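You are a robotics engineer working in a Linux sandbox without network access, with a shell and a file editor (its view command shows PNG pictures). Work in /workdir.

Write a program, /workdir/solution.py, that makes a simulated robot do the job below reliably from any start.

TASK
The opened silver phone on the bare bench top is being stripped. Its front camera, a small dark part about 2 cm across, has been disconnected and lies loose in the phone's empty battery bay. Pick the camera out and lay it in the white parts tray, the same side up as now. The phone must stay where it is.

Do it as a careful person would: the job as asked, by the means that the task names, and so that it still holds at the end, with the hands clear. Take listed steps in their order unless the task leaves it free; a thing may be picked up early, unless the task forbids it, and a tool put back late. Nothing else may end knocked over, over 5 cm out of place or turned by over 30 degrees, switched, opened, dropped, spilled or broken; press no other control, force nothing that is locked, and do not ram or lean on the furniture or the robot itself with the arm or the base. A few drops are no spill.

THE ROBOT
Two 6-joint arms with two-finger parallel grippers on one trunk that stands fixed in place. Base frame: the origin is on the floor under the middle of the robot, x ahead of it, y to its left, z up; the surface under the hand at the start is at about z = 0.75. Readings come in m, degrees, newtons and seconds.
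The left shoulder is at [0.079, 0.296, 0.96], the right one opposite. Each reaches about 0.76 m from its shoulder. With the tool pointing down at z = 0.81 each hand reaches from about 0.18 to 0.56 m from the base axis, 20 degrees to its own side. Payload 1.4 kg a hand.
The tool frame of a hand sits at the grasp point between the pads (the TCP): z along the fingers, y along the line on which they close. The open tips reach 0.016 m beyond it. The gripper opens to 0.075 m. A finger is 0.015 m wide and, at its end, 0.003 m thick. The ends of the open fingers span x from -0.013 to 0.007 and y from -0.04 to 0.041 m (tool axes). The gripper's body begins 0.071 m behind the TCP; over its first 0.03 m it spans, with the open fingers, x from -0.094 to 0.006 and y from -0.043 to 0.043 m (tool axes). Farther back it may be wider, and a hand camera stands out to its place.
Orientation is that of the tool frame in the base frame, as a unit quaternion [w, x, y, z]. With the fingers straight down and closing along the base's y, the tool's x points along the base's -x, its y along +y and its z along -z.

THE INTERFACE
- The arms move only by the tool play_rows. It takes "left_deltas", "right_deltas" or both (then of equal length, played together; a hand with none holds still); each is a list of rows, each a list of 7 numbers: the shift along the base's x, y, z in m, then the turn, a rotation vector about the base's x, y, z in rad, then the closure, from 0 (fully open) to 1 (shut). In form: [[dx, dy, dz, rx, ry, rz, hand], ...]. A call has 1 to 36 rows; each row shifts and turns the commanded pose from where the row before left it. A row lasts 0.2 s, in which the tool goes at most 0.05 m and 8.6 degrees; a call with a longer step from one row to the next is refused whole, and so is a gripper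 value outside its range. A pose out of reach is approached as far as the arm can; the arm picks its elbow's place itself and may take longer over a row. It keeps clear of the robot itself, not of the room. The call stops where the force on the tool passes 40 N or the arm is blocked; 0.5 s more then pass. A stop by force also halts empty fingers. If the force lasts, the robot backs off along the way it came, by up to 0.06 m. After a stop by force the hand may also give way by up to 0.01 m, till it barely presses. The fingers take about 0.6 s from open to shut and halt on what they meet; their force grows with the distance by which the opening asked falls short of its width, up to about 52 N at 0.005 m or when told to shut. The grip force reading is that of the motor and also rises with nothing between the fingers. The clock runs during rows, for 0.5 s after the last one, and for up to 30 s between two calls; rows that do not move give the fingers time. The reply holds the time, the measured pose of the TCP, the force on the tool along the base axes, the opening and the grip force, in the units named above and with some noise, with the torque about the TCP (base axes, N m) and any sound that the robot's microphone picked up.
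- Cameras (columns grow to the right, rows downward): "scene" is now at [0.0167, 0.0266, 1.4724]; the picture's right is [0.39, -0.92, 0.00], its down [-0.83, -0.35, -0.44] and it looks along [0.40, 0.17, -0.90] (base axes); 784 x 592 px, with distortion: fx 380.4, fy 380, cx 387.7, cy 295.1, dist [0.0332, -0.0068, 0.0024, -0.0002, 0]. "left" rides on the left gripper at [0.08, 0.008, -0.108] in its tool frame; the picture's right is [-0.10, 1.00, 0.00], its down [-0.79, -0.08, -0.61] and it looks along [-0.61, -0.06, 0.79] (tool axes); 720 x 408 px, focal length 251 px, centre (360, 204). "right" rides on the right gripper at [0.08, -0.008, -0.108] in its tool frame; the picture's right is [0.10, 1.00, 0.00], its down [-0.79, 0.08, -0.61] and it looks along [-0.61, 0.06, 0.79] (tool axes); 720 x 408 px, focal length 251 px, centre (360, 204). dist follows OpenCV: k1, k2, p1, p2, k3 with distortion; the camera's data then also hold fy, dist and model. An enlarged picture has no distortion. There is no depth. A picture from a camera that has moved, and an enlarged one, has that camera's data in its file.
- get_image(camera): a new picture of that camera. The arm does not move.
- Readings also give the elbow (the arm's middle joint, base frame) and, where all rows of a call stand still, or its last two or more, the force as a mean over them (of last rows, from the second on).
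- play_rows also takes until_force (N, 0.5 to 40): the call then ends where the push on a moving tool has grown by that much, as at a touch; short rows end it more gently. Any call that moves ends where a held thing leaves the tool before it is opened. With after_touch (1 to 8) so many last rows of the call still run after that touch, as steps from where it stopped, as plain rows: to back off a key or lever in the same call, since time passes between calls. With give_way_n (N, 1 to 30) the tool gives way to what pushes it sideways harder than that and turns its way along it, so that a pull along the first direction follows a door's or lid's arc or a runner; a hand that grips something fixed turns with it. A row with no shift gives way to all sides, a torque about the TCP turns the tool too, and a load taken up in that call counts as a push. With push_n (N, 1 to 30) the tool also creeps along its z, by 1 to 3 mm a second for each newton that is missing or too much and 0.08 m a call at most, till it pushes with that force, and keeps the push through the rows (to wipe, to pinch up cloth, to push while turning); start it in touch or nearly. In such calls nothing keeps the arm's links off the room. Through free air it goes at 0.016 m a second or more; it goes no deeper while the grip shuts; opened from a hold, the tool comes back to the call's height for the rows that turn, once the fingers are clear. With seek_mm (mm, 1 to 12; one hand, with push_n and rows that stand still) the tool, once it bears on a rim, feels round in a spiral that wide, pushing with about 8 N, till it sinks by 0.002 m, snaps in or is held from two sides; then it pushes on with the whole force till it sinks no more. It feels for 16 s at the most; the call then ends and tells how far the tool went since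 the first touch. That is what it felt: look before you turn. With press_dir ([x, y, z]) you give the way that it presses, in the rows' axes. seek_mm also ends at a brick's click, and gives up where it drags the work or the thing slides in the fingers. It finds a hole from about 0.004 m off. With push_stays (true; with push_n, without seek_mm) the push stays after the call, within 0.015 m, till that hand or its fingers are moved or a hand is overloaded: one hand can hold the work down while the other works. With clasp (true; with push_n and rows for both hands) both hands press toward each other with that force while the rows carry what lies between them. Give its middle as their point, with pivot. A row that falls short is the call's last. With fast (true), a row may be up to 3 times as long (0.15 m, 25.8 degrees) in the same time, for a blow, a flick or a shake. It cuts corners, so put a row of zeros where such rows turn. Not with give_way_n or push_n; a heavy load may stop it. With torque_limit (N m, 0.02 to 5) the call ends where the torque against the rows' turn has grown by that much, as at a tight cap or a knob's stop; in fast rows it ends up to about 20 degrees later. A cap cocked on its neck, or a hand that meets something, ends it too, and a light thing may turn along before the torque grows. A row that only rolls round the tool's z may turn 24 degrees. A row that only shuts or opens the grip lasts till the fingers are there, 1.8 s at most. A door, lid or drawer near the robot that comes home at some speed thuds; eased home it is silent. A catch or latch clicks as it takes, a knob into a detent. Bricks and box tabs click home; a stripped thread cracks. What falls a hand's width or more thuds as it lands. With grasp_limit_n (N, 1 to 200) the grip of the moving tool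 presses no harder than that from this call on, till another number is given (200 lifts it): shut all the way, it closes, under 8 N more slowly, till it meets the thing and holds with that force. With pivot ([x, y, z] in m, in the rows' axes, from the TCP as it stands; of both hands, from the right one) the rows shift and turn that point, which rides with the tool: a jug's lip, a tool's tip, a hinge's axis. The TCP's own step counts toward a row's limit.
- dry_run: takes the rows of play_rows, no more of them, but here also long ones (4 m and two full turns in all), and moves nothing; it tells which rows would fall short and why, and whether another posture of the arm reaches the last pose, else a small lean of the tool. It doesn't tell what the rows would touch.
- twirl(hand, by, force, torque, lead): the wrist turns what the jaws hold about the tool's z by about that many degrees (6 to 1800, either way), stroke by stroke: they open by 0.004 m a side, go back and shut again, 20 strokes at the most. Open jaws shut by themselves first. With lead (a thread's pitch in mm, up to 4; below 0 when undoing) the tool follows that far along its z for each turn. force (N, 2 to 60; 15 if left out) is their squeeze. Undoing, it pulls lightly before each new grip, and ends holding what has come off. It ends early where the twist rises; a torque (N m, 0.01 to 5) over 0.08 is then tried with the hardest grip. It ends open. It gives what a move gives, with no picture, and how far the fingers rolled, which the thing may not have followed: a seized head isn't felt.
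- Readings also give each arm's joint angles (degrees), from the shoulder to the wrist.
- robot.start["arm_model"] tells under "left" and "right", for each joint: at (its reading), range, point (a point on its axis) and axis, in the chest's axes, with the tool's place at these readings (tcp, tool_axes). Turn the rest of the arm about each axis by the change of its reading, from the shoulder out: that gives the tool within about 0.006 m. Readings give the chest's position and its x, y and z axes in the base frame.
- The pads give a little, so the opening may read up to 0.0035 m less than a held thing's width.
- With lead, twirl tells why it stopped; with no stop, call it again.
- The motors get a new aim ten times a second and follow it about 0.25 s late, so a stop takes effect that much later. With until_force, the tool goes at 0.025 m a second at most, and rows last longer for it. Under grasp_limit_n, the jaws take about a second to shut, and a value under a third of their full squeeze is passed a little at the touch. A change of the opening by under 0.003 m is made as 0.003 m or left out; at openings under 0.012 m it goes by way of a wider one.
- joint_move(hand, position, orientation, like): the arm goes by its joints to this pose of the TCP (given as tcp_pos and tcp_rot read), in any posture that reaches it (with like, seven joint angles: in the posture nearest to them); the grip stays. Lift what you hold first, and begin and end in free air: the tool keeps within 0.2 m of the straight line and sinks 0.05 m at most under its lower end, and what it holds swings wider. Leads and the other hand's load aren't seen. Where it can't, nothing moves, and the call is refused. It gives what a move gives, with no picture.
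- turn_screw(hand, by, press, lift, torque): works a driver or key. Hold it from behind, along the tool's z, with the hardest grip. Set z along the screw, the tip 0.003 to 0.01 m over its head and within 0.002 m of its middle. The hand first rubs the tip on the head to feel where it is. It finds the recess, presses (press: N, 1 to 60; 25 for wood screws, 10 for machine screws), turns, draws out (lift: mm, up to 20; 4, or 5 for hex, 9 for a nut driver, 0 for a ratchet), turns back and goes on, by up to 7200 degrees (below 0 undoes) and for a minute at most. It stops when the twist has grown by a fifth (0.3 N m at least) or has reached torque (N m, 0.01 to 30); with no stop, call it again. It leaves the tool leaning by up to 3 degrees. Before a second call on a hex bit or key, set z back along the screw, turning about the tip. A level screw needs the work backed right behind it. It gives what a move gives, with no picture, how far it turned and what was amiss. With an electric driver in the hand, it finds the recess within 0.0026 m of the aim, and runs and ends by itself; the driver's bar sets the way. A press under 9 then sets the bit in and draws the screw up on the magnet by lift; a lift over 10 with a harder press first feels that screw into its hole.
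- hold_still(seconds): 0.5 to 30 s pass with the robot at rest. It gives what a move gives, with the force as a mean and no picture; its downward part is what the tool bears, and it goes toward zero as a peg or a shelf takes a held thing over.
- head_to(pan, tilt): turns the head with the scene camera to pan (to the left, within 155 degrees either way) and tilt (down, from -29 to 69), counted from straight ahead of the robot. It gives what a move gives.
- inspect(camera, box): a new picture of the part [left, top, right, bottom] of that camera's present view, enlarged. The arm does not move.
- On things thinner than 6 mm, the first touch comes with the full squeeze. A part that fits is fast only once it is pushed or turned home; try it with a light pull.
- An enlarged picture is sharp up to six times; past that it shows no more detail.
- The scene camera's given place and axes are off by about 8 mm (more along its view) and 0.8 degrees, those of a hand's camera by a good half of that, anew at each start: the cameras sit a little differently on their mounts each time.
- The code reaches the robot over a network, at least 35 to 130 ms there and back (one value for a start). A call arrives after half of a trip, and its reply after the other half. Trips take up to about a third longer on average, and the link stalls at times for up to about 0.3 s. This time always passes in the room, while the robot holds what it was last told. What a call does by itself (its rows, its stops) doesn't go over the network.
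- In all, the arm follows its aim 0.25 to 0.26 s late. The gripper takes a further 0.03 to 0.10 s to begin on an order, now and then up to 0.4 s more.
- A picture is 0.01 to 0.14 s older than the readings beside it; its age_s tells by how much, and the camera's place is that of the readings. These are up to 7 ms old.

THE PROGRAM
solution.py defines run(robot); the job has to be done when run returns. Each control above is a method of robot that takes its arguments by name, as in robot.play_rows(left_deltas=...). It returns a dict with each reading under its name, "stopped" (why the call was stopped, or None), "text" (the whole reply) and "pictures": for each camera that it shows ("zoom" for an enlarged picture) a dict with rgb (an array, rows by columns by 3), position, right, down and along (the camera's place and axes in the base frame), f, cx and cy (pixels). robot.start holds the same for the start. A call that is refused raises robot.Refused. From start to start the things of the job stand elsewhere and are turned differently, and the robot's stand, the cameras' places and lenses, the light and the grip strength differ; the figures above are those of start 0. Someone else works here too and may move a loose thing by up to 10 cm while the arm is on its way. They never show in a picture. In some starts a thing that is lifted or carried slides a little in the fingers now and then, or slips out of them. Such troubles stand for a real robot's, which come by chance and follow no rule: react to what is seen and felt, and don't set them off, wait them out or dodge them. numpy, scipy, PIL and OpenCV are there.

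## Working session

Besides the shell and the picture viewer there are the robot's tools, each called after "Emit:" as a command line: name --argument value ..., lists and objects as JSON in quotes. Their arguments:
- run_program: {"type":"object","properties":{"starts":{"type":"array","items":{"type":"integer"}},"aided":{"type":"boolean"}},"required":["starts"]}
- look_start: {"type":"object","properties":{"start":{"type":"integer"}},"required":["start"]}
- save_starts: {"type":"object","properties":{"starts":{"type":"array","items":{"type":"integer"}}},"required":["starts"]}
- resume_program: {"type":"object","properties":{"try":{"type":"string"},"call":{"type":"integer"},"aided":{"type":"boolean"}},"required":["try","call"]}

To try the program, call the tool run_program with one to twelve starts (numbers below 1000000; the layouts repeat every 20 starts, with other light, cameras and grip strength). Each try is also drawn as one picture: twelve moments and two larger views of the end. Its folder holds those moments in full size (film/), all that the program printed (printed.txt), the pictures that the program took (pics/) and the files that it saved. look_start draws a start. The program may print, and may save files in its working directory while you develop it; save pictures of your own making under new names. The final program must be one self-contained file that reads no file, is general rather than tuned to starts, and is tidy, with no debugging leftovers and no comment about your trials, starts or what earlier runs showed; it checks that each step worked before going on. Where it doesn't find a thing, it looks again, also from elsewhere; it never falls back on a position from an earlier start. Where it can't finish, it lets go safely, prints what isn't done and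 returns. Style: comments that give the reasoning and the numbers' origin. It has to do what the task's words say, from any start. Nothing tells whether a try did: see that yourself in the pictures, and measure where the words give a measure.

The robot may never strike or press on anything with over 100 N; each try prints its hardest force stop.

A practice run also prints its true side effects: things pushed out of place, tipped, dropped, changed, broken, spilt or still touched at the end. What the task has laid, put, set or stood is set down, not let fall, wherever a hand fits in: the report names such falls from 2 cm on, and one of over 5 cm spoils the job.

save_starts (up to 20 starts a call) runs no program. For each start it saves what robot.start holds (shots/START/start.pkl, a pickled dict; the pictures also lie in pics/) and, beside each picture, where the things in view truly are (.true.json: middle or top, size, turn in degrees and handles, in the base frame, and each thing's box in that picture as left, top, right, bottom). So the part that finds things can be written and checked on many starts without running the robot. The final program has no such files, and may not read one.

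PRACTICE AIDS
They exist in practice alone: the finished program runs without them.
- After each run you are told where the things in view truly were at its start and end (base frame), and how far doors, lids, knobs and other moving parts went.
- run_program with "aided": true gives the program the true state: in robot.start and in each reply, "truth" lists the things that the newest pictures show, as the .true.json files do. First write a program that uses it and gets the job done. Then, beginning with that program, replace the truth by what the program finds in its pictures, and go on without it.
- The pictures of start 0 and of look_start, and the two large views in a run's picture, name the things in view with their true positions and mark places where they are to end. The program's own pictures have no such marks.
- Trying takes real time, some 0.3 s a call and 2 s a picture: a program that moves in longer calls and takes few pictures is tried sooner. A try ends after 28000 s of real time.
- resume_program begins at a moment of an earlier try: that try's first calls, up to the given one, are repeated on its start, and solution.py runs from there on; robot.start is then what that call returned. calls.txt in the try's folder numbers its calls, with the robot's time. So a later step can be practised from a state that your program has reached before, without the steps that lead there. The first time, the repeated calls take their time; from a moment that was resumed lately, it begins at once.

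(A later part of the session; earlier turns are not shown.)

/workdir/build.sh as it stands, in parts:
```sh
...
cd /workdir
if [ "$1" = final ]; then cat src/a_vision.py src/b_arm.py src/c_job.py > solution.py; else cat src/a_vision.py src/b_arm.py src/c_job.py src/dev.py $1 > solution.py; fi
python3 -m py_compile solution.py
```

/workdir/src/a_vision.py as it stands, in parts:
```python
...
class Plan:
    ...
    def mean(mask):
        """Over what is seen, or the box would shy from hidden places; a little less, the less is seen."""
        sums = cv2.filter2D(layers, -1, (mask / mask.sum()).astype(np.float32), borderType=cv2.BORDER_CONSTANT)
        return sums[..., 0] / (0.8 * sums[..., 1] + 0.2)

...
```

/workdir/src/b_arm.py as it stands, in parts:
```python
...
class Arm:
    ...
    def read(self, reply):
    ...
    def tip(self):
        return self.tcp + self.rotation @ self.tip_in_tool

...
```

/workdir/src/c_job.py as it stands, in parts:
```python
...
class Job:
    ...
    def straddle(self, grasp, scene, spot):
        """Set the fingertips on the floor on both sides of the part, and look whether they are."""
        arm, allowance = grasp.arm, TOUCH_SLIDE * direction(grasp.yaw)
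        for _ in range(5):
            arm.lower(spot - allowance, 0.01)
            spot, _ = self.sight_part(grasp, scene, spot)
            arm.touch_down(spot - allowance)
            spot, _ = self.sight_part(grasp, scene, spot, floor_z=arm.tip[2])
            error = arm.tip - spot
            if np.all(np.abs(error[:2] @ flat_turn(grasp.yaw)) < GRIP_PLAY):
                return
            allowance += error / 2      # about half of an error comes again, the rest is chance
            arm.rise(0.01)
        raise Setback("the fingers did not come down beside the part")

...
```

Emit:
run_program --starts '[126,37,57]' --aided true

```text
start 126: the program ran to its end; ended at 20 s after 10 calls; force stops 0; side effects: none; picture: runs/069_start126/film.png
truly, at the start (base frame, m): front camera middle [0.476, 0.049, 0.753], turned -90.0 degrees; white parts tray top [0.447, -0.21, 0.753], turned -165.0 degrees; opened phone middle [0.48, 0.04, 0.753], turned -90.0 degrees; fan dial middle [0.566, 0.481, 0.951], turned to 0.0 degrees (shut 0.0, open 120.0); table fan middle [0.601, 0.473, 0.935], turned -90.0 degrees; parts tray middle [0.447, -0.21, 0.757], turned -165.0 degrees; tilting fan head middle [0.597, 0.438, 1.157], turned to -0.0 degrees (shut 0.0, open 30.0); fan rotor middle [0.597, 0.408, 1.156], turned to -0.1 degrees (shut 0.0, open 360.0); speaker module middle [0.43, 0.02, 0.753], turned -90.0 degrees; warming plate switch middle [0.595, 0.725, 0.782], turned to -12.0 degrees (shut -12.0, open 12.0); mobile phone middle [0.67, 0.642, 0.754], turned -88.0 degrees; logic board middle [0.49, 0.032, 0.753], turned -90.0 degrees; warming plate dial middle [0.588, 0.78, 0.78], turned to 0.0 degrees (shut 0.0, open 120.0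); rear camera middle [0.541, 0.02, 0.753], turned -90.0 degrees; speaker module middle [0.699, 0.206, 0.8], turned -85.0 degrees
truly, at the end (base frame, m): front camera middle [0.476, 0.049, 0.753], turned -90.0 degrees; white parts tray top [0.447, -0.21, 0.753], turned -165.0 degrees; opened phone middle [0.48, 0.04, 0.753], turned -90.0 degrees; parts tray middle [0.447, -0.21, 0.757], turned -165.0 degrees; speaker module middle [0.43, 0.02, 0.753], turned -90.0 degrees; table fan middle [0.601, 0.473, 0.935], turned -90.0 degrees; fan rotor middle [0.597, 0.408, 1.156], turned to -0.1 degrees (shut 0.0, open 360.0); logic board middle [0.49, 0.032, 0.753], turned -90.0 degrees; tilting fan head middle [0.597, 0.438, 1.157], turned to -0.0 degrees (shut 0.0, open 30.0); rear camera middle [0.541, 0.02, 0.753], turned -90.0 degrees
truly, parts that move: fan dial turns from 0 (shut) to 120 (open) degrees: 0 at the start, 0 to 0 on the way, 0 at the end; tilting fan head turns from 0 (shut) to 30 (open) degrees: -0 at the start, -0 to -0 on the way, -0 at the end; fan rotor turns from 0 (shut) to 360 (open) degrees: -0.1 at the start, -0.1 to -0.1 on the way, -0.1 at the end; warming plate switch turns from -12 (shut) to 12 (open) degrees: -12 at the start, -12 to -12 on the way, -12 at the end; warming plate dial turns from 0 (shut) to 120 (open) degrees: 0 at the start, 0 to 0 on the way, 0 at the end
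left [0.3588, 0.4734, 0.914] [0.186, 0.363, 1.195]
[('table fan', [0.601, 0.473, 0.935], None), ('tilting fan head', [0.597, 0.438, 1.157], None), ('fan rotor', [0.597, 0.408, 1.156], None)]
[('table fan', [0.601, 0.473, 0.935], None), ('tilting fan head', [0.597, 0.438, 1.157], None), ('fan rotor', [0.597, 0.408, 1.156], None)]
[('table fan', [0.601, 0.473, 0.935], None), ('fan rotor', [0.597, 0.408, 1.156], None), ('tilting fan head', [0.597, 0.438, 1.157], None)]
[('table fan', [0.601, 0.473, 0.935], None), ('fan rotor', [0.597, 0.408, 1.156], None), ('tilting fan head', [0.597, 0.438, 1.157], None)]

start 37: the program ran to its end; ended at 21 s after 10 calls; force stops 0; side effects: none; picture: runs/069_start37/film.png
truly, at the start (base frame, m): front camera middle [0.426, 0.049, 0.753], turned -90.0 degrees; white parts tray top [0.383, -0.212, 0.753], turned -156.0 degrees; opened phone middle [0.43, 0.04, 0.753], turned -90.0 degrees; fan dial middle [0.516, 0.481, 0.951], turned to 0.0 degrees (shut 0.0, open 120.0); parts tray middle [0.383, -0.212, 0.757], turned -156.0 degrees; table fan middle [0.551, 0.474, 0.935], turned -90.0 degrees; speaker module middle [0.38, 0.02, 0.753], turned -90.0 degrees; logic board middle [0.44, 0.032, 0.753], turned -90.0 degrees; tilting fan head middle [0.547, 0.439, 1.157], turned to -0.0 degrees (shut 0.0, open 30.0); rear camera middle [0.491, 0.02, 0.753], turned -90.0 degrees; warming plate dial middle [0.538, 0.78, 0.78], turned to 0.0 degrees (shut 0.0, open 120.0); fan rotor middle [0.547, 0.409, 1.156], turned to -0.2 degrees (shut 0.0, open 360.0); mobile phone middle [0.62, 0.642, 0.754], turned -88.0 degrees; warming plate middle [0.615, 0.8, 0.789], turned -90.0 degrees; right bench drawer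 middle [0.43, 0.87, 0.64], slid to 0.0 (shut 0.0, open 0.33)
truly, at the end (base frame, m): front camera middle [0.426, 0.049, 0.753], turned -90.0 degrees; white parts tray top [0.383, -0.212, 0.753], turned -156.0 degrees; opened phone middle [0.43, 0.04, 0.753], turned -90.0 degrees; parts tray middle [0.383, -0.212, 0.757], turned -156.0 degrees; table fan middle [0.551, 0.474, 0.935], turned -90.0 degrees; fan rotor middle [0.547, 0.409, 1.156], turned to -0.2 degrees (shut 0.0, open 360.0); speaker module middle [0.38, 0.02, 0.753], turned -90.0 degrees; tilting fan head middle [0.547, 0.439, 1.157], turned to -0.0 degrees (shut 0.0, open 30.0); logic board middle [0.44, 0.032, 0.753], turned -90.0 degrees; rear camera middle [0.491, 0.02, 0.753], turned -90.0 degrees; speaker module middle [0.649, 0.206, 0.8], turned -85.0 degrees
truly, parts that move: fan dial turns from 0 (shut) to 120 (open) degrees: 0 at the start, 0 to 0 on the way, 0 at the end; tilting fan head turns from 0 (shut) to 30 (open) degrees: -0 at the start, -0 to -0 on the way, -0 at the end; warming plate dial turns from 0 (shut) to 120 (open) degrees: 0 at the start, 0 to 0 on the way, 0 at the end; fan rotor turns from 0 (shut) to 360 (open) degrees: -0.2 at the start, -0.2 to -0.2 on the way, -0.2 at the end; right bench drawer slides from 0 (shut) to 330 (open) mm: 0 at the start, 0 to 0 on the way, 0 at the end
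left [0.2989, 0.5438, 0.915] [0.1591, 0.3851, 1.2001]
[('table fan', [0.551, 0.474, 0.935], None), ('tilting fan head', [0.547, 0.439, 1.157], None), ('fan rotor', [0.547, 0.409, 1.156], None)]
[('table fan', [0.551, 0.474, 0.935], None), ('tilting fan head', [0.547, 0.439, 1.157], None), ('fan rotor', [0.547, 0.409, 1.156], None)]
[('table fan', [0.551, 0.474, 0.935], None), ('fan rotor', [0.547, 0.409, 1.156], None), ('tilting fan head', [0.547, 0.439, 1.157], None)]
[('table fan', [0.551, 0.474, 0.935], None), ('fan rotor', [0.547, 0.409, 1.156], None), ('tilting fan head', [0.547, 0.439, 1.157], None)]

start 57: the program ran to its end; ended at 21 s after 10 calls; force stops 0; side effects: none; picture: runs/069_start57/film.png
truly, at the start (base frame, m): front camera middle [0.426, 0.049, 0.753], turned -90.0 degrees; white parts tray top [0.383, -0.212, 0.753], turned -156.0 degrees; opened phone middle [0.43, 0.04, 0.753], turned -90.0 degrees; fan dial middle [0.516, 0.481, 0.951], turned to 0.0 degrees (shut 0.0, open 120.0); table fan middle [0.551, 0.474, 0.935], turned -90.0 degrees; parts tray middle [0.383, -0.212, 0.757], turned -156.0 degrees; tilting fan head middle [0.547, 0.439, 1.157], turned to -0.0 degrees (shut 0.0, open 30.0); fan rotor middle [0.547, 0.409, 1.156], turned to -0.2 degrees (shut 0.0, open 360.0); speaker module middle [0.38, 0.02, 0.753], turned -90.0 degrees; logic board middle [0.44, 0.032, 0.753], turned -90.0 degrees; warming plate dial middle [0.538, 0.78, 0.78], turned to 0.0 degrees (shut 0.0, open 120.0); mobile phone middle [0.62, 0.642, 0.754], turned -88.0 degrees; rear camera middle [0.491, 0.02, 0.753], turned -90.0 degrees; warming plate middle [0.615, 0.8, 0.789], turned -90.0 degrees
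truly, at the end (base frame, m): front camera middle [0.426, 0.049, 0.753], turned -90.0 degrees; white parts tray top [0.383, -0.212, 0.753], turned -156.0 degrees; opened phone middle [0.43, 0.04, 0.753], turned -90.0 degrees; parts tray middle [0.383, -0.212, 0.757], turned -156.0 degrees; table fan middle [0.551, 0.474, 0.935], turned -90.0 degrees; fan rotor middle [0.547, 0.409, 1.156], turned to -0.2 degrees (shut 0.0, open 360.0); speaker module middle [0.38, 0.02, 0.753], turned -90.0 degrees; tilting fan head middle [0.547, 0.439, 1.157], turned to -0.0 degrees (shut 0.0, open 30.0); logic board middle [0.44, 0.032, 0.753], turned -90.0 degrees; rear camera middle [0.491, 0.02, 0.753], turned -90.0 degrees; speaker module middle [0.649, 0.206, 0.8], turned -85.0 degrees
truly, parts that move: fan dial turns from 0 (shut) to 120 (open) degrees: 0 at the start, 0 to 0 on the way, 0 at the end; tilting fan head turns from 0 (shut) to 30 (open) degrees: -0 at the start, -0 to -0 on the way, -0 at the end; fan rotor turns from 0 (shut) to 360 (open) degrees: -0.2 at the start, -0.2 to -0.2 on the way, -0.2 at the end; warming plate dial turns from 0 (shut) to 120 (open) degrees: 0 at the start, 0 to 0 on the way, 0 at the end
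left [0.2974, 0.543, 0.9509] [0.1518, 0.3778, 1.2039]
[('table fan', [0.551, 0.474, 0.935], None), ('tilting fan head', [0.547, 0.439, 1.157], None), ('fan rotor', [0.547, 0.409, 1.156], None)]
[('table fan', [0.551, 0.474, 0.935], None), ('tilting fan head', [0.547, 0.439, 1.157], None), ('fan rotor', [0.547, 0.409, 1.156], None)]
[('table fan', [0.551, 0.474, 0.935], None), ('fan rotor', [0.547, 0.409, 1.156], None), ('tilting fan head', [0.547, 0.439, 1.157], None)]
[('table fan', [0.551, 0.474, 0.935], None), ('fan rotor', [0.547, 0.409, 1.156], None), ('tilting fan head', [0.547, 0.439, 1.157], None)]
```

```bash
cd /workdir; ./build.sh; cat brief.sh; cat src/exp7.py
```

```text
#!/bin/bash
# brief.sh RUNDIR : the main events of a try
grep -E "^(!!|STOPPED|== (approach|turn_over|set_down|carry|advance)|shut|   find_part|   choose_grasp|   bench_release|cpu)|get_image scene|^sight_part" runs/$1/dev.txt | grep -v "^!! \(move\|rise\|advance\)" | sed -E 's/ phone \[[^]]*\] -?[0-9]+ t[0-9]+//; s/ s tray.*//; s/offset.*//; s/get_image scene//' | awk '/^sight_part/{ if ($0 ~ /, -?[01]\.[0-9]\] yaw/) print; next} {print}' | cut -c1-${2:-130}

_run0=_run; _Job=Job
def _truth(robot):
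    r=robot.get_image(camera="scene")
    T={t["name"]:t for t in r.get("truth",[]) if t["name"]!="opened phone" or t["centre"][2]<0.77}
    return T
def _exp(robot):
    global Job, ROUNDS, print
    import builtins
    job=_Job(robot); Job=lambda r: job
    ROUNDS=10
    rng=np.random.default_rng(int(abs(robot.start["left_tcp_pos"][0]*1e4+robot.start["right_tcp_pos"][1]*1e6)))
    said=[]; print=lambda *a: said.append(a[0])
    home=None
    for n in range(5):
        try:
            job.clear_hands(); scene=job.survey()
            if home is None: home=scene.part.xy
            arms=job.arms; job.arms=arms[:1]
            try: grasp=job.pick(scene); arm=grasp.arm
            finally: job.arms=arms
            f=rng.choice([0,0.05,0.1,0.15,0.2,0.25,0.65,0.7,0.75])+rng.uniform(-0.03,0.03)
            line=scene.tray.xy-home; xy=home+f*line+rng.uniform(-0.012,0.012,2)
            v=np.append(line/np.linalg.norm(line),0)*rng.choice([0.004,0.016])
            yaw=(1-f)*0+f*arm.outward(xy)+rng.uniform(-0.5,0.5)
            spot=np.append(xy,BENCH_Z+0.002)+arm.offset
            tilt=grasp.tilt+rng.uniform(0,20)
            arm.move(spot+CARRY_HEIGHT*UP-2*v,attitude(yaw,tilt))
            arm.aim=(arm.aim[0]+4*v,arm.aim[1]); arm.closure=0.7
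            arm.play([[*v.tolist(),0,0,0,0.7]]*4)
            job.last_place=[(arm.tip-arm.offset)[:2]]
        except (Setback,robot.Refused) as e: builtins.print("(setup: %s)"%str(e)[:50])
        job.clear_hands(); T=_truth(robot); c=T.get("front camera"); p=T["opened phone"]; p0=np.array(p["centre"])
        _say("=========== DROP",n)
        desc="%s z%.0f t%s y%.0f"%(np.round((np.array(c["centre"])-p0)[:2]*1e3).astype(int).tolist(),c["centre"][2]*1e3-750,c.get("tilt"),c["yaw"]+90) if c else "unseen"
        said.clear(); k=robot.n; _run0(robot); T=_truth(robot); c=T.get("front camera",{})
        short=[s.replace("Looking again: ","").replace("the ","")[:22] if "held thing" not in s else "slip" for s in said]
        builtins.print(n,desc,"->",short[:-1],"OK" if said[-1].startswith("The front") else "FAIL","t%s"%c.get("tilt"),robot.n-k,"ph",np.round(np.linalg.norm(np.array(T["opened phone"]["centre"])-p0)*1e3))
        if not said[-1].startswith("The front"): return
_run=_exp
```

Emit:
run_program --starts '[126,46,57]' --aided true

```text
start 126: the program ran to its end; ended at 135 s after 152 calls; force stops 0; side effects: none; picture: runs/070_start126/film.png
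truly, at the start (base frame, m): front camera middle [0.476, 0.049, 0.753], turned -90.0 degrees; white parts tray top [0.447, -0.21, 0.753], turned -165.0 degrees; opened phone middle [0.48, 0.04, 0.753], turned -90.0 degrees; fan dial middle [0.566, 0.481, 0.951], turned to 0.0 degrees (shut 0.0, open 120.0); table fan middle [0.601, 0.473, 0.935], turned -90.0 degrees; parts tray middle [0.447, -0.21, 0.757], turned -165.0 degrees; tilting fan head middle [0.597, 0.438, 1.157], turned to -0.0 degrees (shut 0.0, open 30.0); fan rotor middle [0.597, 0.408, 1.156], turned to -0.1 degrees (shut 0.0, open 360.0); speaker module middle [0.43, 0.02, 0.753], turned -90.0 degrees; warming plate switch middle [0.595, 0.725, 0.782], turned to -12.0 degrees (shut -12.0, open 12.0); mobile phone middle [0.67, 0.642, 0.754], turned -88.0 degrees; logic board middle [0.49, 0.032, 0.753], turned -90.0 degrees; warming plate dial middle [0.588, 0.78, 0.78], turned to 0.0 degrees (shut 0.0, open 120.0); rear camera middle [0.541, 0.02, 0.753], turned -90.0 degrees; speaker module middle [0.699, 0.206, 0.8], turned -85.0 degrees
truly, at the end (base frame, m): front camera middle [0.455, -0.216, 0.756], turned -79.0 degrees; white parts tray top [0.447, -0.21, 0.753], turned -165.0 degrees; opened phone middle [0.48, 0.04, 0.753], turned -90.0 degrees; parts tray middle [0.447, -0.21, 0.757], turned -165.0 degrees; speaker module middle [0.43, 0.02, 0.753], turned -90.0 degrees; table fan middle [0.601, 0.473, 0.935], turned -90.0 degrees; fan rotor middle [0.597, 0.408, 1.156], turned to -0.1 degrees (shut 0.0, open 360.0); tilting fan head middle [0.597, 0.438, 1.157], turned to -0.0 degrees (shut 0.0, open 30.0); logic board middle [0.49, 0.032, 0.753], turned -90.0 degrees; rear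 camera middle [0.541, 0.02, 0.753], turned -90.0 degrees
truly, parts that move: fan dial turns from 0 (shut) to 120 (open) degrees: 0 at the start, 0 to 0 on the way, 0 at the end; tilting fan head turns from 0 (shut) to 30 (open) degrees: -0 at the start, -0 to -0 on the way, -0 at the end; fan rotor turns from 0 (shut) to 360 (open) degrees: -0.1 at the start, -0.1 to -0.1 on the way, -0.1 at the end; warming plate switch turns from -12 (shut) to 12 (open) degrees: -12 at the start, -12 to -12 on the way, -12 at the end; warming plate dial turns from 0 (shut) to 120 (open) degrees: 0 at the start, 0 to 0 on the way, 0 at the end; tweezer arm turns from 0 (shut) to 3 (open) degrees: 3.2 at the start, 3.2 to 3.2 on the way, 3.2 at the end
The front camera lies in the parts tray, lens up.

start 46: the program ran to its end; ended at 82 s after 76 calls; force stops 0; side effects: none; picture: runs/070_start46/film.png
truly, at the start (base frame, m): front camera middle [0.476, 0.049, 0.753], turned -90.0 degrees; white parts tray top [0.447, -0.21, 0.753], turned -165.0 degrees; opened phone middle [0.48, 0.04, 0.753], turned -90.0 degrees; parts tray middle [0.447, -0.21, 0.757], turned -165.0 degrees; fan dial middle [0.565, 0.483, 0.952], turned to 0.0 degrees (shut 0.0, open 120.0); speaker module middle [0.43, 0.02, 0.753], turned -90.0 degrees; logic board middle [0.49, 0.032, 0.753], turned -90.0 degrees; table fan middle [0.599, 0.475, 0.935], turned -92.0 degrees; fan rotor middle [0.593, 0.41, 1.156], turned to -0.2 degrees (shut 0.0, open 360.0); tilting fan head middle [0.594, 0.44, 1.157], turned to -0.0 degrees (shut 0.0, open 30.0); rear camera middle [0.541, 0.02, 0.753], turned -90.0 degrees
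truly, at the end (base frame, m): front camera middle [0.45, -0.195, 0.756], turned -141.0 degrees; white parts tray top [0.449, -0.214, 0.753], turned -165.0 degrees; opened phone middle [0.48, 0.04, 0.753], turned -90.0 degrees; parts tray middle [0.449, -0.214, 0.757], turned -165.0 degrees; speaker module middle [0.43, 0.02, 0.753], turned -90.0 degrees; table fan middle [0.599, 0.475, 0.935], turned -92.0 degrees; fan rotor middle [0.593, 0.41, 1.156], turned to -0.2 degrees (shut 0.0, open 360.0); tilting fan head middle [0.594, 0.44, 1.157], turned to -0.0 degrees (shut 0.0, open 30.0); logic board middle [0.49, 0.032, 0.753], turned -90.0 degrees
truly, parts that move: fan dial turns from 0 (shut) to 120 (open) degrees: 0 at the start, 0 to 0 on the way, 0 at the end; fan rotor turns from 0 (shut) to 360 (open) degrees: -0.2 at the start, -0.2 to -0.2 on the way, -0.2 at the end; tilting fan head turns from 0 (shut) to 30 (open) degrees: -0 at the start, -0 to -0 on the way, -0 at the end; tweezer arm turns from 0 (shut) to 3 (open) degrees: 3.2 at the start, 3.2 to 3.2 on the way, 3.2 at the end; cross screwdriver swivel turns from 0 (shut) to 360 (open) degrees: -1.6 at the start, -1.6 to -1.6 on the way, -1.6 at the end
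The front camera lies in the parts tray, lens up.

start 57: the program ran to its end; ended at 85 s after 82 calls; force stops 0; side effects: none; picture: runs/070_start57/film.png
truly, at the start (base frame, m): front camera middle [0.426, 0.049, 0.753], turned -90.0 degrees; white parts tray top [0.383, -0.212, 0.753], turned -156.0 degrees; opened phone middle [0.43, 0.04, 0.753], turned -90.0 degrees; fan dial middle [0.516, 0.481, 0.951], turned to 0.0 degrees (shut 0.0, open 120.0); table fan middle [0.551, 0.474, 0.935], turned -90.0 degrees; parts tray middle [0.383, -0.212, 0.757], turned -156.0 degrees; tilting fan head middle [0.547, 0.439, 1.157], turned to -0.0 degrees (shut 0.0, open 30.0); fan rotor middle [0.547, 0.409, 1.156], turned to -0.2 degrees (shut 0.0, open 360.0); speaker module middle [0.38, 0.02, 0.753], turned -90.0 degrees; logic board middle [0.44, 0.032, 0.753], turned -90.0 degrees; warming plate dial middle [0.538, 0.78, 0.78], turned to 0.0 degrees (shut 0.0, open 120.0); mobile phone middle [0.62, 0.642, 0.754], turned -88.0 degrees; rear camera middle [0.491, 0.02, 0.753], turned -90.0 degrees; warming plate middle [0.615, 0.8, 0.789], turned -90.0 degrees
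truly, at the end (base frame, m): front camera middle [0.384, -0.22, 0.756], turned -77.0 degrees; white parts tray top [0.383, -0.212, 0.753], turned -156.0 degrees; opened phone middle [0.43, 0.04, 0.753], turned -90.0 degrees; parts tray middle [0.383, -0.212, 0.757], turned -156.0 degrees; table fan middle [0.551, 0.474, 0.935], turned -90.0 degrees; fan rotor middle [0.547, 0.409, 1.156], turned to -0.2 degrees (shut 0.0, open 360.0); speaker module middle [0.38, 0.02, 0.753], turned -90.0 degrees; tilting fan head middle [0.547, 0.439, 1.157], turned to -0.0 degrees (shut 0.0, open 30.0); logic board middle [0.44, 0.032, 0.753], turned -90.0 degrees; rear camera middle [0.491, 0.02, 0.753], turned -90.0 degrees; speaker module middle [0.649, 0.206, 0.8], turned -85.0 degrees
truly, parts that move: fan dial turns from 0 (shut) to 120 (open) degrees: 0 at the start, 0 to 0 on the way, 0 at the end; tilting fan head turns from 0 (shut) to 30 (open) degrees: -0 at the start, -0 to -0 on the way, -0 at the end; fan rotor turns from 0 (shut) to 360 (open) degrees: -0.2 at the start, -0.2 to -0.2 on the way, -0.2 at the end; warming plate dial turns from 0 (shut) to 120 (open) degrees: 0 at the start, 0 to 0 on the way, 0 at the end; tweezer arm turns from 0 (shut) to 3 (open) degrees: 3.2 at the start, 3.2 to 3.2 on the way, 3.2 at the end
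The front camera lies in the parts tray, lens up.
```

```bash
cd /workdir; ./brief.sh 070_start126; echo; awk '/== pick/{p=1} p' runs/070_start46/dev.txt | cut -c1-150 | head -42
```

```text
  #5  camera [476.0, 49.0, 753.0] -90 t0 
   find_part Part([500.4, 48.9] 0 0)
   choose_grasp Grasp(right 0 27 g0)
   choose_grasp room 5.8 floor 1 cube
== approach (Grasp(right 0 24 g0), [473.5, 53.5, 757.5])
sight_part tip-spot [2.2, 1.8, 0.0] yaw 0 
sight_part tip-spot [2.2, 1.4, 0.0] yaw 0 
sight_part tip-spot [2.4, 0.8, 0.0] yaw 0 
sight_part tip-spot [1.3, -0.2, 0.0] yaw 0 
shut tip [473.6, 51.6, 760.1] open 9.3 grip 21.1
  #115  camera [450.0, -217.0, 792.0] -79 t1 
== carry Release([448.0, -215.4, 762.2] 11 24)
== set_down None
== advance None
  #150  camera [455.0, -216.0, 756.0] -79 t0 
   find_part Part([481.7, -218.9] 12 0)
cpu 11

== pick Grasp(left 2 12 g0)
   move l tip [444.6, -205.0, 794.3] lead [1.4, 0.7, 5.8] open 9.5 Fz 0.5 Fxy 3.6 t 51.5
  #48 get_image scene camera [447.0, -191.0, 784.0] -142 t24  phone [480.0, 40.0, 753.0] -90 t0 s tray [447.0, -210.0, 757.0] -165 t0
   find_tray Box([454.0, -198.0] -75)
== carry Release([443.1, -205.7, 753.5] -51 39)
   move l tip [444.0, -205.3, 794.0] lead [0.9, 0.4, 5.5] open 9.5 Fz 1.0 Fxy 4.4 t 53.0
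   move l tip [445.4, -206.9, 784.6] lead [2.3, -1.2, 9.1] open 9.5 Fz 1.4 Fxy 3.3 t 54.0
   move l tip [444.1, -206.0, 780.4] lead [2.1, -0.9, 6.9] open 9.5 Fz 1.6 Fxy 1.3 t 55.0
   move l tip [444.4, -206.7, 780.6] lead [2.9, -1.7, 9.1] open 9.5 Fz 1.5 Fxy 0.8 t 55.8
   move l tip [443.4, -205.1, 775.4] lead [2.6, -0.6, 5.9] open 9.5 Fz 0.8 Fxy 8.1 t 56.6
   move l tip [443.4, -205.4, 773.9] lead [2.6, -0.6, 6.4] open 9.5 Fz 0.9 Fxy 2.0 t 57.4
   move l tip [443.4, -205.5, 773.5] lead [2.8, -0.6, 8.0] open 9.5 Fz 1.4 Fxy 2.5 t 58.3
   move l tip [443.1, -206.0, 772.2] lead [2.7, -0.9, 8.7] open 9.5 Fz 2.2 Fxy 0.2 t 59.1
   move l tip [442.9, -206.1, 769.3] lead [2.5, -1.2, 7.8] open 9.5 Fz 1.1 Fxy 1.4 t 59.9
   move l tip [442.5, -205.8, 768.7] lead [2.0, -1.0, 9.2] open 9.5 Fz 2.1 Fxy 5.0 t 60.8
   move l tip [443.3, -205.7, 769.2] lead [2.5, -1.0, 11.7] open 9.5 Fz 0.3 Fxy 3.2 t 61.6
   move l tip [443.6, -207.2, 769.0] lead [2.9, -2.4, 13.5] open 9.5 Fz 1.6 Fxy 0.4 t 62.4
   move l tip [445.2, -208.1, 769.1] lead [4.7, -4.1, 15.6] open 9.5 Fz 2.9 Fxy 7.7 t 63.2
   move l tip [446.9, -210.7, 768.7] lead [7.5, -7.9, 17.2] open 9.5 Fz 3.6 Fxy 7.2 t 64.1
   move l tip [446.8, -210.7, 768.6] lead [7.4, -7.9, 14.7] open 9.5 Fz 3.6 Fxy 1.1 t 64.9
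touch_down tip [446.8, -210.7, 768.6] open 9.5 grip 15.8
open_to tip [444.8, -209.0, 765.6] open 17.3 grip 0.0
== leave_part None
== set_down None
== advance None
   move l tip [446.1, -209.6, 769.9] lead [1.3, -0.6, 4.4] open 17.3 Fz 0.9 Fxy 9.7 t 67.1
   move l tip [446.6, -210.6, 772.8] lead [2.4, -1.9, 5.2] open 17.3 Fz 0.7 Fxy 4.9 t 67.9
   move l tip [444.9, -208.1, 768.5] lead [1.6, -0.2, -1.1] open 17.3 Fz -0.2 Fxy 4.7 t 68.7
   move l tip [443.8, -207.3, 767.3] lead [0.6, 1.1, -4.3] open 17.3 Fz -0.2 Fxy 1.6 t 69.6
   move l tip [443.8, -207.0, 769.4] lead [0.1, 2.2, -4.1] open 17.3 Fz -1.7 Fxy 4.5 t 70.4
   move l tip [446.0, -209.8, 776.7] lead [1.8, 0.5, 1.1] open 17.3 Fz 0.3 Fxy 6.0 t 71.2
   move l tip [443.9, -207.3, 788.8] lead [-0.3, 2.9, -10.7] open 17.3 Fz -1.7 Fxy 3.3 t 72.5
rise tip [443.9, -207.3, 788.8] open 17.3 grip 0.0
   move l tip [255.9, 308.9, 927.2] lead [-4.1, -1.1, -2.8] open 17.3 Fz -3.1 Fxy 1.1 t 78.7
== clear_hands None
  #74 get_image scene camera [450.0, -195.0, 756.0] -141 t0  phone [480.0, 40.0, 753.0] -90 t0 s tray [449.0, -214.0, 757.0] -165 t0
   find_phone Box([484.0, 54.0] 0)
   find_tray Box([460.0, -200.0] -72)
  #75 inspect scene camera [450.0, -195.0, 756.0] -141 t0  phone [480.0, 40.0, 753.0] -90 t0 s tray [449.0, -214.0, 757.0] -165 t0
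   find_phone Box([484.0, 56.0] 0)
  #76 inspect scene camera [450.0, -195.0, 756.0] -141 t0  phone [480.0, 40.0, 753.0] -90 t0 s tray [449.0, -214.0, 757.0] -165 t0
   fit_part 0 Found([462.5, -181.6] -50 0.86)
```

```bash
cd /workdir; awk '/== approach/{p=1} /== straddle/{p=0} p' runs/070_start126/dev.txt | grep -v "#\|locate_camera" | sed 's/open 17.4//; s/   move r //' | cut -c1-100 | awk '/^tip/{b[++n]=$0; next} {s=(n>7)?n-6:1; if ($0 ~ /^touch/) for(i=s;i<=n;i++) print b[i]; n=0; print}'
```

```text
== approach (Grasp(right 0 24 g0), [473.5, 53.5, 757.5])
   fit_part 0 Found([475.6, 51.7] 0 0.73)
sight_part tip-spot [-2.0, 1.1, 6.9] yaw 0 offset [-25.0, 2.7, 6.6]
tip [473.0, 52.7, 760.0] lead [1.5, 1.1, 8.8]  Fz 1.8 Fxy 2.7 t 34.1
tip [473.7, 53.5, 760.0] lead [1.9, 2.1, 10.8]  Fz 2.9 Fxy 2.1 t 34.9
tip [474.5, 53.6, 760.0] lead [2.8, 2.8, 12.8]  Fz 2.1 Fxy 1.0 t 35.7
tip [474.7, 53.6, 759.9] lead [3.4, 3.4, 14.7]  Fz 3.8 Fxy 5.5 t 36.4
tip [474.4, 53.8, 759.5] lead [3.6, 4.2, 16.3]  Fz 4.5 Fxy 6.8 t 37.2
tip [474.6, 53.4, 759.6] lead [4.2, 4.6, 18.3]  Fz 5.9 Fxy 5.5 t 38.0
tip [474.7, 53.3, 759.9] lead [4.3, 4.5, 11.8]  Fz 3.1 Fxy 5.0 t 38.8
touch_down tip [474.7, 53.3, 759.9]  grip 0.1
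   fit_part 0 Found([473.3, 50.8] 0 0.79)
sight_part tip-spot [2.2, 1.8, 0.0] yaw 0 offset [-25.0, 2.7, 6.6]
rise tip [473.8, 53.0, 771.1]  grip 0.1
   fit_part 0 Found([475.8, 51.5] 0 0.75)
sight_part tip-spot [-1.8, 0.4, 9.4] yaw 0 offset [-25.6, 2.4, 8.5]
tip [473.9, 52.5, 761.5] lead [-0.3, 0.4, 5.6]  Fz 0.1 Fxy 1.3 t 51.5
tip [474.6, 53.5, 761.1] lead [0.9, 2.1, 7.3]  Fz 0.2 Fxy 3.2 t 52.3
tip [474.5, 53.0, 759.9] lead [1.8, 2.7, 8.1]  Fz 2.0 Fxy 6.7 t 53.1
tip [474.6, 52.9, 759.9] lead [2.9, 3.4, 10.0]  Fz 3.1 Fxy 5.9 t 53.9
tip [474.5, 52.9, 759.7] lead [3.7, 4.2, 11.8]  Fz 3.3 Fxy 6.9 t 54.7
tip [474.4, 52.9, 759.5] lead [4.6, 5.0, 13.6]  Fz 4.2 Fxy 6.2 t 55.4
tip [474.4, 52.9, 759.8] lead [4.6, 5.0, 10.1]  Fz 2.7 Fxy 3.7 t 56.2
touch_down tip [474.4, 52.9, 759.8]  grip 0.3
   fit_part 0 Found([473.1, 50.8] 0 0.77)
sight_part tip-spot [2.2, 1.4, 0.0] yaw 0 offset [-25.6, 2.4, 8.5]
rise tip [475.4, 53.5, 773.5]  grip 0.0
   fit_part 0 Found([477.4, 51.8] -8 0.74)
sight_part tip-spot [-6.6, -3.0, 5.4] yaw -8 offset [-24.0, 2.5, 7.2]
tip [474.6, 52.0, 760.0] lead [1.3, 2.3, 6.3]  Fz 1.4 Fxy 2.7 t 69.6
tip [474.4, 52.1, 760.0] lead [1.7, 3.0, 8.3]  Fz 2.9 Fxy 5.4 t 70.4
tip [474.5, 52.0, 759.7] lead [2.4, 3.4, 10.0]  Fz 3.2 Fxy 7.4 t 71.2
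tip [474.4, 51.9, 759.8] lead [2.9, 3.8, 12.1]  Fz 3.5 Fxy 7.2 t 72.0
tip [474.4, 51.9, 759.5] lead [3.5, 4.2, 13.8]  Fz 4.4 Fxy 7.6 t 72.7
tip [474.5, 51.8, 759.7] lead [4.1, 4.6, 15.9]  Fz 5.0 Fxy 7.2 t 73.5
tip [474.3, 52.0, 759.9] lead [3.9, 4.8, 10.6]  Fz 3.1 Fxy 6.6 t 74.3
touch_down tip [474.3, 52.0, 759.9]  grip 0.7
   fit_part 0 Found([472.7, 50.6] 0 0.79)
sight_part tip-spot [2.4, 0.8, 0.0] yaw 0 offset [-24.0, 2.5, 7.2]
rise tip [474.3, 51.9, 770.5]  grip 0.1
   fit_part 0 Found([477.2, 51.7] -8 0.74)
sight_part tip-spot [-6.5, -3.3, 5.0] yaw -8 offset [-24.0, 2.6, 6.9]
tip [472.8, 50.9, 760.7] lead [0.7, 1.0, 4.8]  Fz -0.5 Fxy 9.3 t 85.3
tip [472.7, 50.8, 760.1] lead [1.1, 1.2, 6.2]  Fz 1.1 Fxy 5.8 t 86.1
tip [472.6, 50.9, 759.9] lead [1.4, 1.4, 8.0]  Fz 3.6 Fxy 1.5 t 86.9
tip [472.5, 51.2, 759.8] lead [1.7, 1.8, 10.0]  Fz 3.1 Fxy 5.4 t 87.7
tip [472.6, 51.0, 759.8] lead [2.1, 2.0, 12.0]  Fz 2.7 Fxy 5.8 t 88.5
tip [472.3, 51.2, 759.7] lead [2.2, 2.4, 13.9]  Fz 4.4 Fxy 7.0 t 89.2
tip [472.4, 51.3, 760.2] lead [2.3, 2.5, 10.1]  Fz 2.2 Fxy 10.5 t 90.0
touch_down tip [472.4, 51.3, 760.2]  grip 0.2
   fit_part 0 Found([471.9, 50.8] 0 0.79)
sight_part tip-spot [1.3, -0.2, 0.0] yaw 0 offset [-24.0, 2.6, 6.9]
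```

```bash
cd /workdir; cat > t42.py <<'EOF'
import glob,re,numpy as np
rows=[]
for f in sorted(glob.glob('runs/0[3-9]*/dev.txt')):
    if int(f[5:8])<46: continue
    L=open(f).read().split('\n'); prev=None; above=None; fit=None; lastkind=''
    for i,l in enumerate(L):
        m=re.search(r'fit_part (\d) Found\((\[.*?\])',l)
        if m: fit=np.array(eval(m[2]))
        if l.startswith(('shut','== straddle','!!','== approach')): prev=None
        if l.startswith('touch_down'): lastkind='t'; tip=np.array(eval(re.search(r"\[.*?\]",l)[0]))
        if l.startswith('sight_part'):
            e=np.array(eval(re.search(r"\[.*?\]",l)[0]))
            if lastkind=='t':
                cur=(above,fit,e[:2],tip)
                if prev is not None and above is not None and prev[0] is not None:
                    rows.append((int(f[5:8]),*(prev[1]-fit),*((above-fit)-(prev[0]-prev[1])),*prev[2],*e[:2],tip[2]-prev[3][2]))
                prev=cur; above=None
            else: above=fit
            lastkind=''
A=np.array(rows); print(len(A))
mad=lambda v:(np.median(v,0).round(1),np.percentile(np.abs(v),[50,80,95],axis=0).T.round(1).tolist())
print('touch spot change',mad(A[:,1:3])); print('change of gap',mad(A[:,3:5])); print('dz',mad(A[:,9:10]))
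print('next error',mad(A[:,7:9]))
EOF
python3 t42.py
```

```text
108
touch spot change (array([0.4, 0.1]), [[0.8, 1.9, 2.7], [0.8, 1.6, 2.6]])
change of gap (array([1.1, 0.1]), [[2.2, 7.6, 15.6], [2.5, 6.3, 16.3]])
dz (array([0.]), [[0.4, 1.1, 1.8]])
next error (array([1.4, 0. ]), [[1.8, 3.0, 4.3], [0.6, 0.9, 1.5]])
```

```bash
cd /workdir; sed -i "s/    if int(f\[5:8\])<46: continue/    if int(f[5:8])<40 or 'GRIP ' in open(f).read(): continue/" t42.py; cat >> t42.py <<'EOF'
np.set_printoptions(suppress=True,linewidth=150); print(A.round(1)[-28:])
EOF
python3 t42.py
```

```text
52
touch spot change (array([ 0.2, -0.1]), [[1.0, 2.0, 3.7], [0.8, 1.7, 4.0]])
change of gap (array([ 0.4, -0.5]), [[0.7, 1.9, 3.8], [1.2, 2.2, 3.7]])
dz (array([0.]), [[0.3, 0.8, 1.3]])
next error (array([ 1. , -0.2]), [[2.2, 4.0, 11.2], [0.7, 1.6, 4.9]])
[[63.  -0.7 -0.1  0.3 -1.6  3.5  1.2 -0.9 -0.3 -0.1]
 [63.  -0.3 -0.7 -0.1 -2.   2.1  0.8  1.  -0.8 -0.3]
 [63.   1.3 -0.5 -0.9 -1.7  2.1  0.8 -0.9 -1.3  1.1]
 [63.   2.4  0.5  1.  -1.  -2.1 -0.1 -0.1  1.3 -0.1]
 [63.  -1.5 -1.2  0.7 -0.7  5.5  0.2  4.8 -0.6  0.3]
 [63.   0.1 -0.4  0.8  0.1  4.8 -0.6  2.5  0.7 -0.3]
 [63.   0.5  0.5  0.3  0.1  2.5  0.7  1.4  0.1  0. ]
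 [63.  -1.3 -3.   3.4  3.6  4.7  1.2 -1.8  1.3  0.1]
 [63.   1.3 -2.7  0.4 -0.6  2.5 -0.7  3.1  0.4  1. ]
 [63.   0.6  0.3  0.5  1.2  3.1  0.4  0.6  0.4 -0.7]
 [63.  -1.1  1.7  2.  -2.5  5.5  0.1  4.3 -0.3  0.3]
 [63.  -1.5  1.4  0.2 -1.   4.3 -0.3  2.6 -0.7 -0.4]
 [63.  -1.4 -0.9  0.7 -2.3  2.6 -0.7  2.2 -0.6  0.1]
 [63.  -1.5 -0.2 -0.2  0.4  2.2 -0.6  0.3 -0.7 -0.8]
 [63.   1.  -0.6  0.  -0.7  2.4  0.7  2.  -0.3  0.9]
 [63.   2.1 -2.5 -0.1 -0.2  2.  -0.3  1.1 -0.5  0.2]
 [63.   0.1 -0.6 -0.8 -2.5 -2.3  0.7  3.3 -0.3  0.3]
 [63.  -0.2 -0.5  0.7  1.9  3.3 -0.3  0.4 -0.7 -0.1]
 [63.   2.5  3.2  1.1  1.2 -6.5  8.1 -4.2  1.1 -2. ]
 [63.  -2.4  0.8 -2.2  0.7 -4.2  1.1 -4.3  5.3  0. ]
 [63.  -1.8  1.3  1.3 -1.6 -4.3  5.3 -1.7 -1.7  2.2]
 [66.   0.2 -1.2 -0.6 -0.5  1.9  1.  -0.2 -0.4  0.1]
 [66.  -1.  -0.1 -0.7  0.2  2.6  1.4  2.8  2.3 -1.1]
 [66.   4.3 -0.6  2.  -1.8  2.8  2.3  2.2 -1.3  1.4]
 [66.   0.4  1.1 -1.6  1.6  2.2 -1.3 -1.   0.3  0. ]
 [70.   0.2  0.   0.4 -0.2  2.2  1.8  2.2  1.4 -0.1]
 [70.   0.4  0.2  2.   0.5  2.2  1.4  2.4  0.8  0.1]
 [70.   0.8 -0.2  0.6 -0.3  2.4  0.8  1.3 -0.2  0.3]]
```

```bash
cd /workdir; cat >> t42.py <<'EOF'
B=A[(A[:,0]>=62)&(np.abs(A[:,5:9]).max(1)<6)]
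for k in (0,1):
    x,y=B[:,5+k],B[:,7+k]; s=(x@y)/(x@x); print(k,len(B),'slope %.2f'%s,'resid sd %.2f'%np.std(y-s*x),'rms %.2f'%np.sqrt(np.mean(y**2)))
for g in (0.5,0.7,0.8,0.9,1.0):
    y=B[:,7:9]-(g-0.5)*B[:,5:7]; print(g,np.mean((np.abs(y)<(1.8,2)).all(1)).round(2),np.sqrt((y**2).mean(0)).round(2))
EOF
python3 t42.py | tail -7
```

```text
0 41 slope 0.46 resid sd 1.78 rms 2.32
1 41 slope 0.03 resid sd 1.22 rms 1.22
0.5 0.49 [2.32 1.22]
0.7 0.61 [1.99 1.24]
0.8 0.68 [1.88 1.27]
0.9 0.61 [1.82 1.31]
1.0 0.56 [1.82 1.37]
```

```bash
cd /workdir; python3 - <<'EOF'
s=open('src/c_job.py').read()
old="allowance += error / 2      # about half of an error comes again, the rest is chance"
assert old in s
open('src/c_job.py','w').write(s.replace(old,"allowance += 0.8 * error    # most of an error comes again, the rest is chance"))
EOF
./build.sh src/exp7.py
```

```text
(no output)
```

Emit:
run_program --starts '[66,43,54]' --aided true

```text
start 66: the program ran to its end; ended at 412 s after 378 calls; force stops 0; side effects: none; picture: runs/071_start66/film.png
truly, at the start (base frame, m): front camera middle [0.476, 0.049, 0.753], turned -90.0 degrees; white parts tray top [0.447, -0.21, 0.753], turned -165.0 degrees; opened phone middle [0.48, 0.04, 0.753], turned -90.0 degrees; parts tray middle [0.447, -0.21, 0.757], turned -165.0 degrees; speaker module middle [0.43, 0.02, 0.753], turned -90.0 degrees; logic board middle [0.49, 0.032, 0.753], turned -90.0 degrees; rear camera middle [0.541, 0.02, 0.753], turned -90.0 degrees; speaker module middle [0.699, 0.206, 0.8], turned -85.0 degrees; tweezer arm middle [0.759, -0.186, 0.792], turned to 3.2 degrees (shut 0.0, open 3.0)
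truly, at the end (base frame, m): front camera middle [0.449, -0.195, 0.756], turned -147.0 degrees; white parts tray top [0.444, -0.212, 0.753], turned -165.0 degrees; opened phone middle [0.481, 0.039, 0.753], turned -90.0 degrees; parts tray middle [0.444, -0.212, 0.757], turned -165.0 degrees; fan dial middle [0.566, 0.481, 0.951], turned to 0.0 degrees (shut 0.0, open 120.0); speaker module middle [0.431, 0.019, 0.753], turned -90.0 degrees; table fan middle [0.601, 0.474, 0.935], turned -90.0 degrees; fan rotor middle [0.597, 0.409, 1.156], turned to -0.2 degrees (shut 0.0, open 360.0); logic board middle [0.491, 0.031, 0.753], turned -90.0 degrees; tilting fan head middle [0.597, 0.439, 1.157], turned to -0.0 degrees (shut 0.0, open 30.0)
truly, parts that move: tweezer arm turns from 0 (shut) to 3 (open) degrees: 3.2 at the start, 3.2 to 3.2 on the way, 3.2 at the end; fan dial turns from 0 (shut) to 120 (open) degrees: 0 at the start, 0 to 0 on the way, 0 at the end; fan rotor turns from 0 (shut) to 360 (open) degrees: -0.2 at the start, -0.2 to -0.2 on the way, -0.2 at the end; tilting fan head turns from 0 (shut) to 30 (open) degrees: -0 at the start, -0 to -0 on the way, -0 at the end; cross screwdriver swivel turns from 0 (shut) to 360 (open) degrees: -1.6 at the start, -1.6 to -1.6 on the way, -1.6 at the end; brass-capped screwdriver swivel turns from 0 (shut) to 360 (open) degrees: -0.2 at the start, -0.2 to -0.2 on the way, -0.2 at the end
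0 [-2, 4] z3 t180 y-64 -> [] OK t0 290 ph 1.0
(setup: neither hand reaches the part)
1 [-32, -234] z6 t0 y-57 -> [] OK t0 5 ph 0.0
(setup: neither hand reaches the part)
2 [-32, -234] z6 t0 y-57 -> [] OK t0 5 ph 0.0
(setup: neither hand reaches the part)
3 [-32, -234] z6 t0 y-57 -> [] OK t0 5 ph 0.0
(setup: neither hand reaches the part)
4 [-32, -234] z6 t0 y-57 -> [] OK t0 5 ph 0.0

start 43: the program ran to its end; ended at 378 s after 378 calls; force stops 0; side effects: none; picture: runs/071_start43/film.png
truly, at the start (base frame, m): front camera middle [0.526, 0.099, 0.753], turned -90.0 degrees; white parts tray top [0.459, -0.085, 0.753], turned 34.0 degrees; opened phone middle [0.53, 0.09, 0.753], turned -90.0 degrees; parts tray middle [0.459, -0.085, 0.757], turned 34.0 degrees; speaker module middle [0.48, 0.07, 0.753], turned -90.0 degrees; logic board middle [0.539, 0.082, 0.753], turned -90.0 degrees
truly, at the end (base frame, m): front camera middle [0.442, -0.068, 0.756], turned -75.0 degrees; white parts tray top [0.458, -0.087, 0.753], turned 34.0 degrees; opened phone middle [0.53, 0.09, 0.753], turned -90.0 degrees; parts tray middle [0.458, -0.087, 0.757], turned 34.0 degrees; phone screw middle [0.468, 0.079, 0.753], turned -90.0 degrees; speaker module middle [0.48, 0.07, 0.753], turned -90.0 degrees; phone screw middle [0.499, 0.077, 0.753], turned -90.0 degrees; phone screw middle [0.492, 0.061, 0.753], turned -90.0 degrees; logic board middle [0.54, 0.082, 0.753], turned -90.0 degrees; fan dial middle [0.616, 0.531, 0.951], turned to 0.0 degrees (shut 0.0, open 120.0); phone screw middle [0.561, 0.062, 0.753], turned -90.0 degrees; phone screw middle [0.581, 0.078, 0.753], turned -90.0 degrees; rear camera middle [0.591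, 0.07, 0.753], turned -90.0 degrees
truly, parts that move: fan dial turns from 0 (shut) to 120 (open) degrees: 0 at the start, 0 to 0 on the way, 0 at the end; tweezer arm turns from 0 (shut) to 3 (open) degrees: 3.2 at the start, 3.2 to 3.2 on the way, 3.2 at the end; right folding leg turns from 0 (shut) to 102 (open) degrees: 0.1 at the start, 0.1 to 0.1 on the way, 0.1 at the end
0 [10, 14] z3 t0 y28 -> ['left arm: out of reach', 'left arm: out of reach'] OK t0 170 ph 0.0
(setup: the part is not where it was)
1 [-87, -144] z6 t0 y51 -> [] OK t0 5 ph 0.0
(setup: the part is not where it was)
2 [-87, -144] z6 t0 y51 -> [] OK t0 5 ph 0.0
(setup: the fingers did not close on the part)
3 [-88, -158] z6 t0 y15 -> [] OK t0 5 ph 0.0
(setup: the part is not where it was)
4 [-88, -158] z6 t0 y15 -> [] OK t0 5 ph 0.0

start 54: the program ran to its end; ended at 799 s after 812 calls; force stops 0; side effects: none; picture: runs/071_start54/film.png
truly, at the start (base frame, m): front camera middle [0.476, 0.099, 0.753], turned -90.0 degrees; white parts tray top [0.36, -0.148, 0.753], turned -173.0 degrees; opened phone middle [0.48, 0.09, 0.753], turned -90.0 degrees; parts tray middle [0.36, -0.148, 0.757], turned -173.0 degrees; speaker module middle [0.43, 0.07, 0.753], turned -90.0 degrees; fan dial middle [0.566, 0.531, 0.951], turned to 0.0 degrees (shut 0.0, open 120.0); logic board middle [0.49, 0.082, 0.753], turned -90.0 degrees; fan rotor middle [0.597, 0.459, 1.156], turned to -0.2 degrees (shut 0.0, open 360.0); tilting fan head middle [0.597, 0.489, 1.157], turned to -0.0 degrees (shut 0.0, open 30.0); table fan middle [0.601, 0.524, 0.935], turned -90.0 degrees; tweezer arm middle [0.759, -0.136, 0.792], turned to 3.2 degrees (shut 0.0, open 3.0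); curved tweezers middle [0.769, -0.139, 0.787], turned -5.0 degrees
truly, at the end (base frame, m): front camera middle [0.372, -0.141, 0.756], turned -145.0 degrees; white parts tray top [0.362, -0.149, 0.753], turned -174.0 degrees; opened phone middle [0.481, 0.092, 0.753], turned -91.0 degrees; parts tray middle [0.362, -0.149, 0.757], turned -174.0 degrees; speaker module middle [0.43, 0.073, 0.753], turned -91.0 degrees; logic board middle [0.49, 0.084, 0.753], turned -91.0 degrees; table fan middle [0.601, 0.524, 0.935], turned -90.0 degrees; fan rotor middle [0.597, 0.459, 1.156], turned to -0.2 degrees (shut 0.0, open 360.0); tilting fan head middle [0.597, 0.489, 1.157], turned to -0.0 degrees (shut 0.0, open 30.0)
truly, parts that move: fan dial turns from 0 (shut) to 120 (open) degrees: 0 at the start, 0 to 0 on the way, 0 at the end; fan rotor turns from 0 (shut) to 360 (open) degrees: -0.2 at the start, -0.2 to -0.2 on the way, -0.2 at the end; tilting fan head turns from 0 (shut) to 30 (open) degrees: -0 at the start, -0 to -0 on the way, -0 at the end; tweezer arm turns from 0 (shut) to 3 (open) degrees: 3.2 at the start, 3.2 to 3.2 on the way, 3.2 at the end
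0 [-4, 8] z3 t0 y42 -> [] OK t0 101 ph 0.0
(setup: the part is not where it was)
1 [-109, -261] z6 t0 y126 -> [] OK t0 5 ph 0.0
(setup: the left arm: stopped in row 9 (left hand): the he)
2 [-60, -170] z2 t0 y238 -> [] OK t0 81 ph 0.0
3 [-30, -31] z9 t11 y22 -> [] OK t0 98 ph 1.0
(setup: the left arm: stopped in row 14 (left hand): the h)
4 [-46, -54] z2 t180 y-35 -> [] OK t0 247 ph 1.0
```

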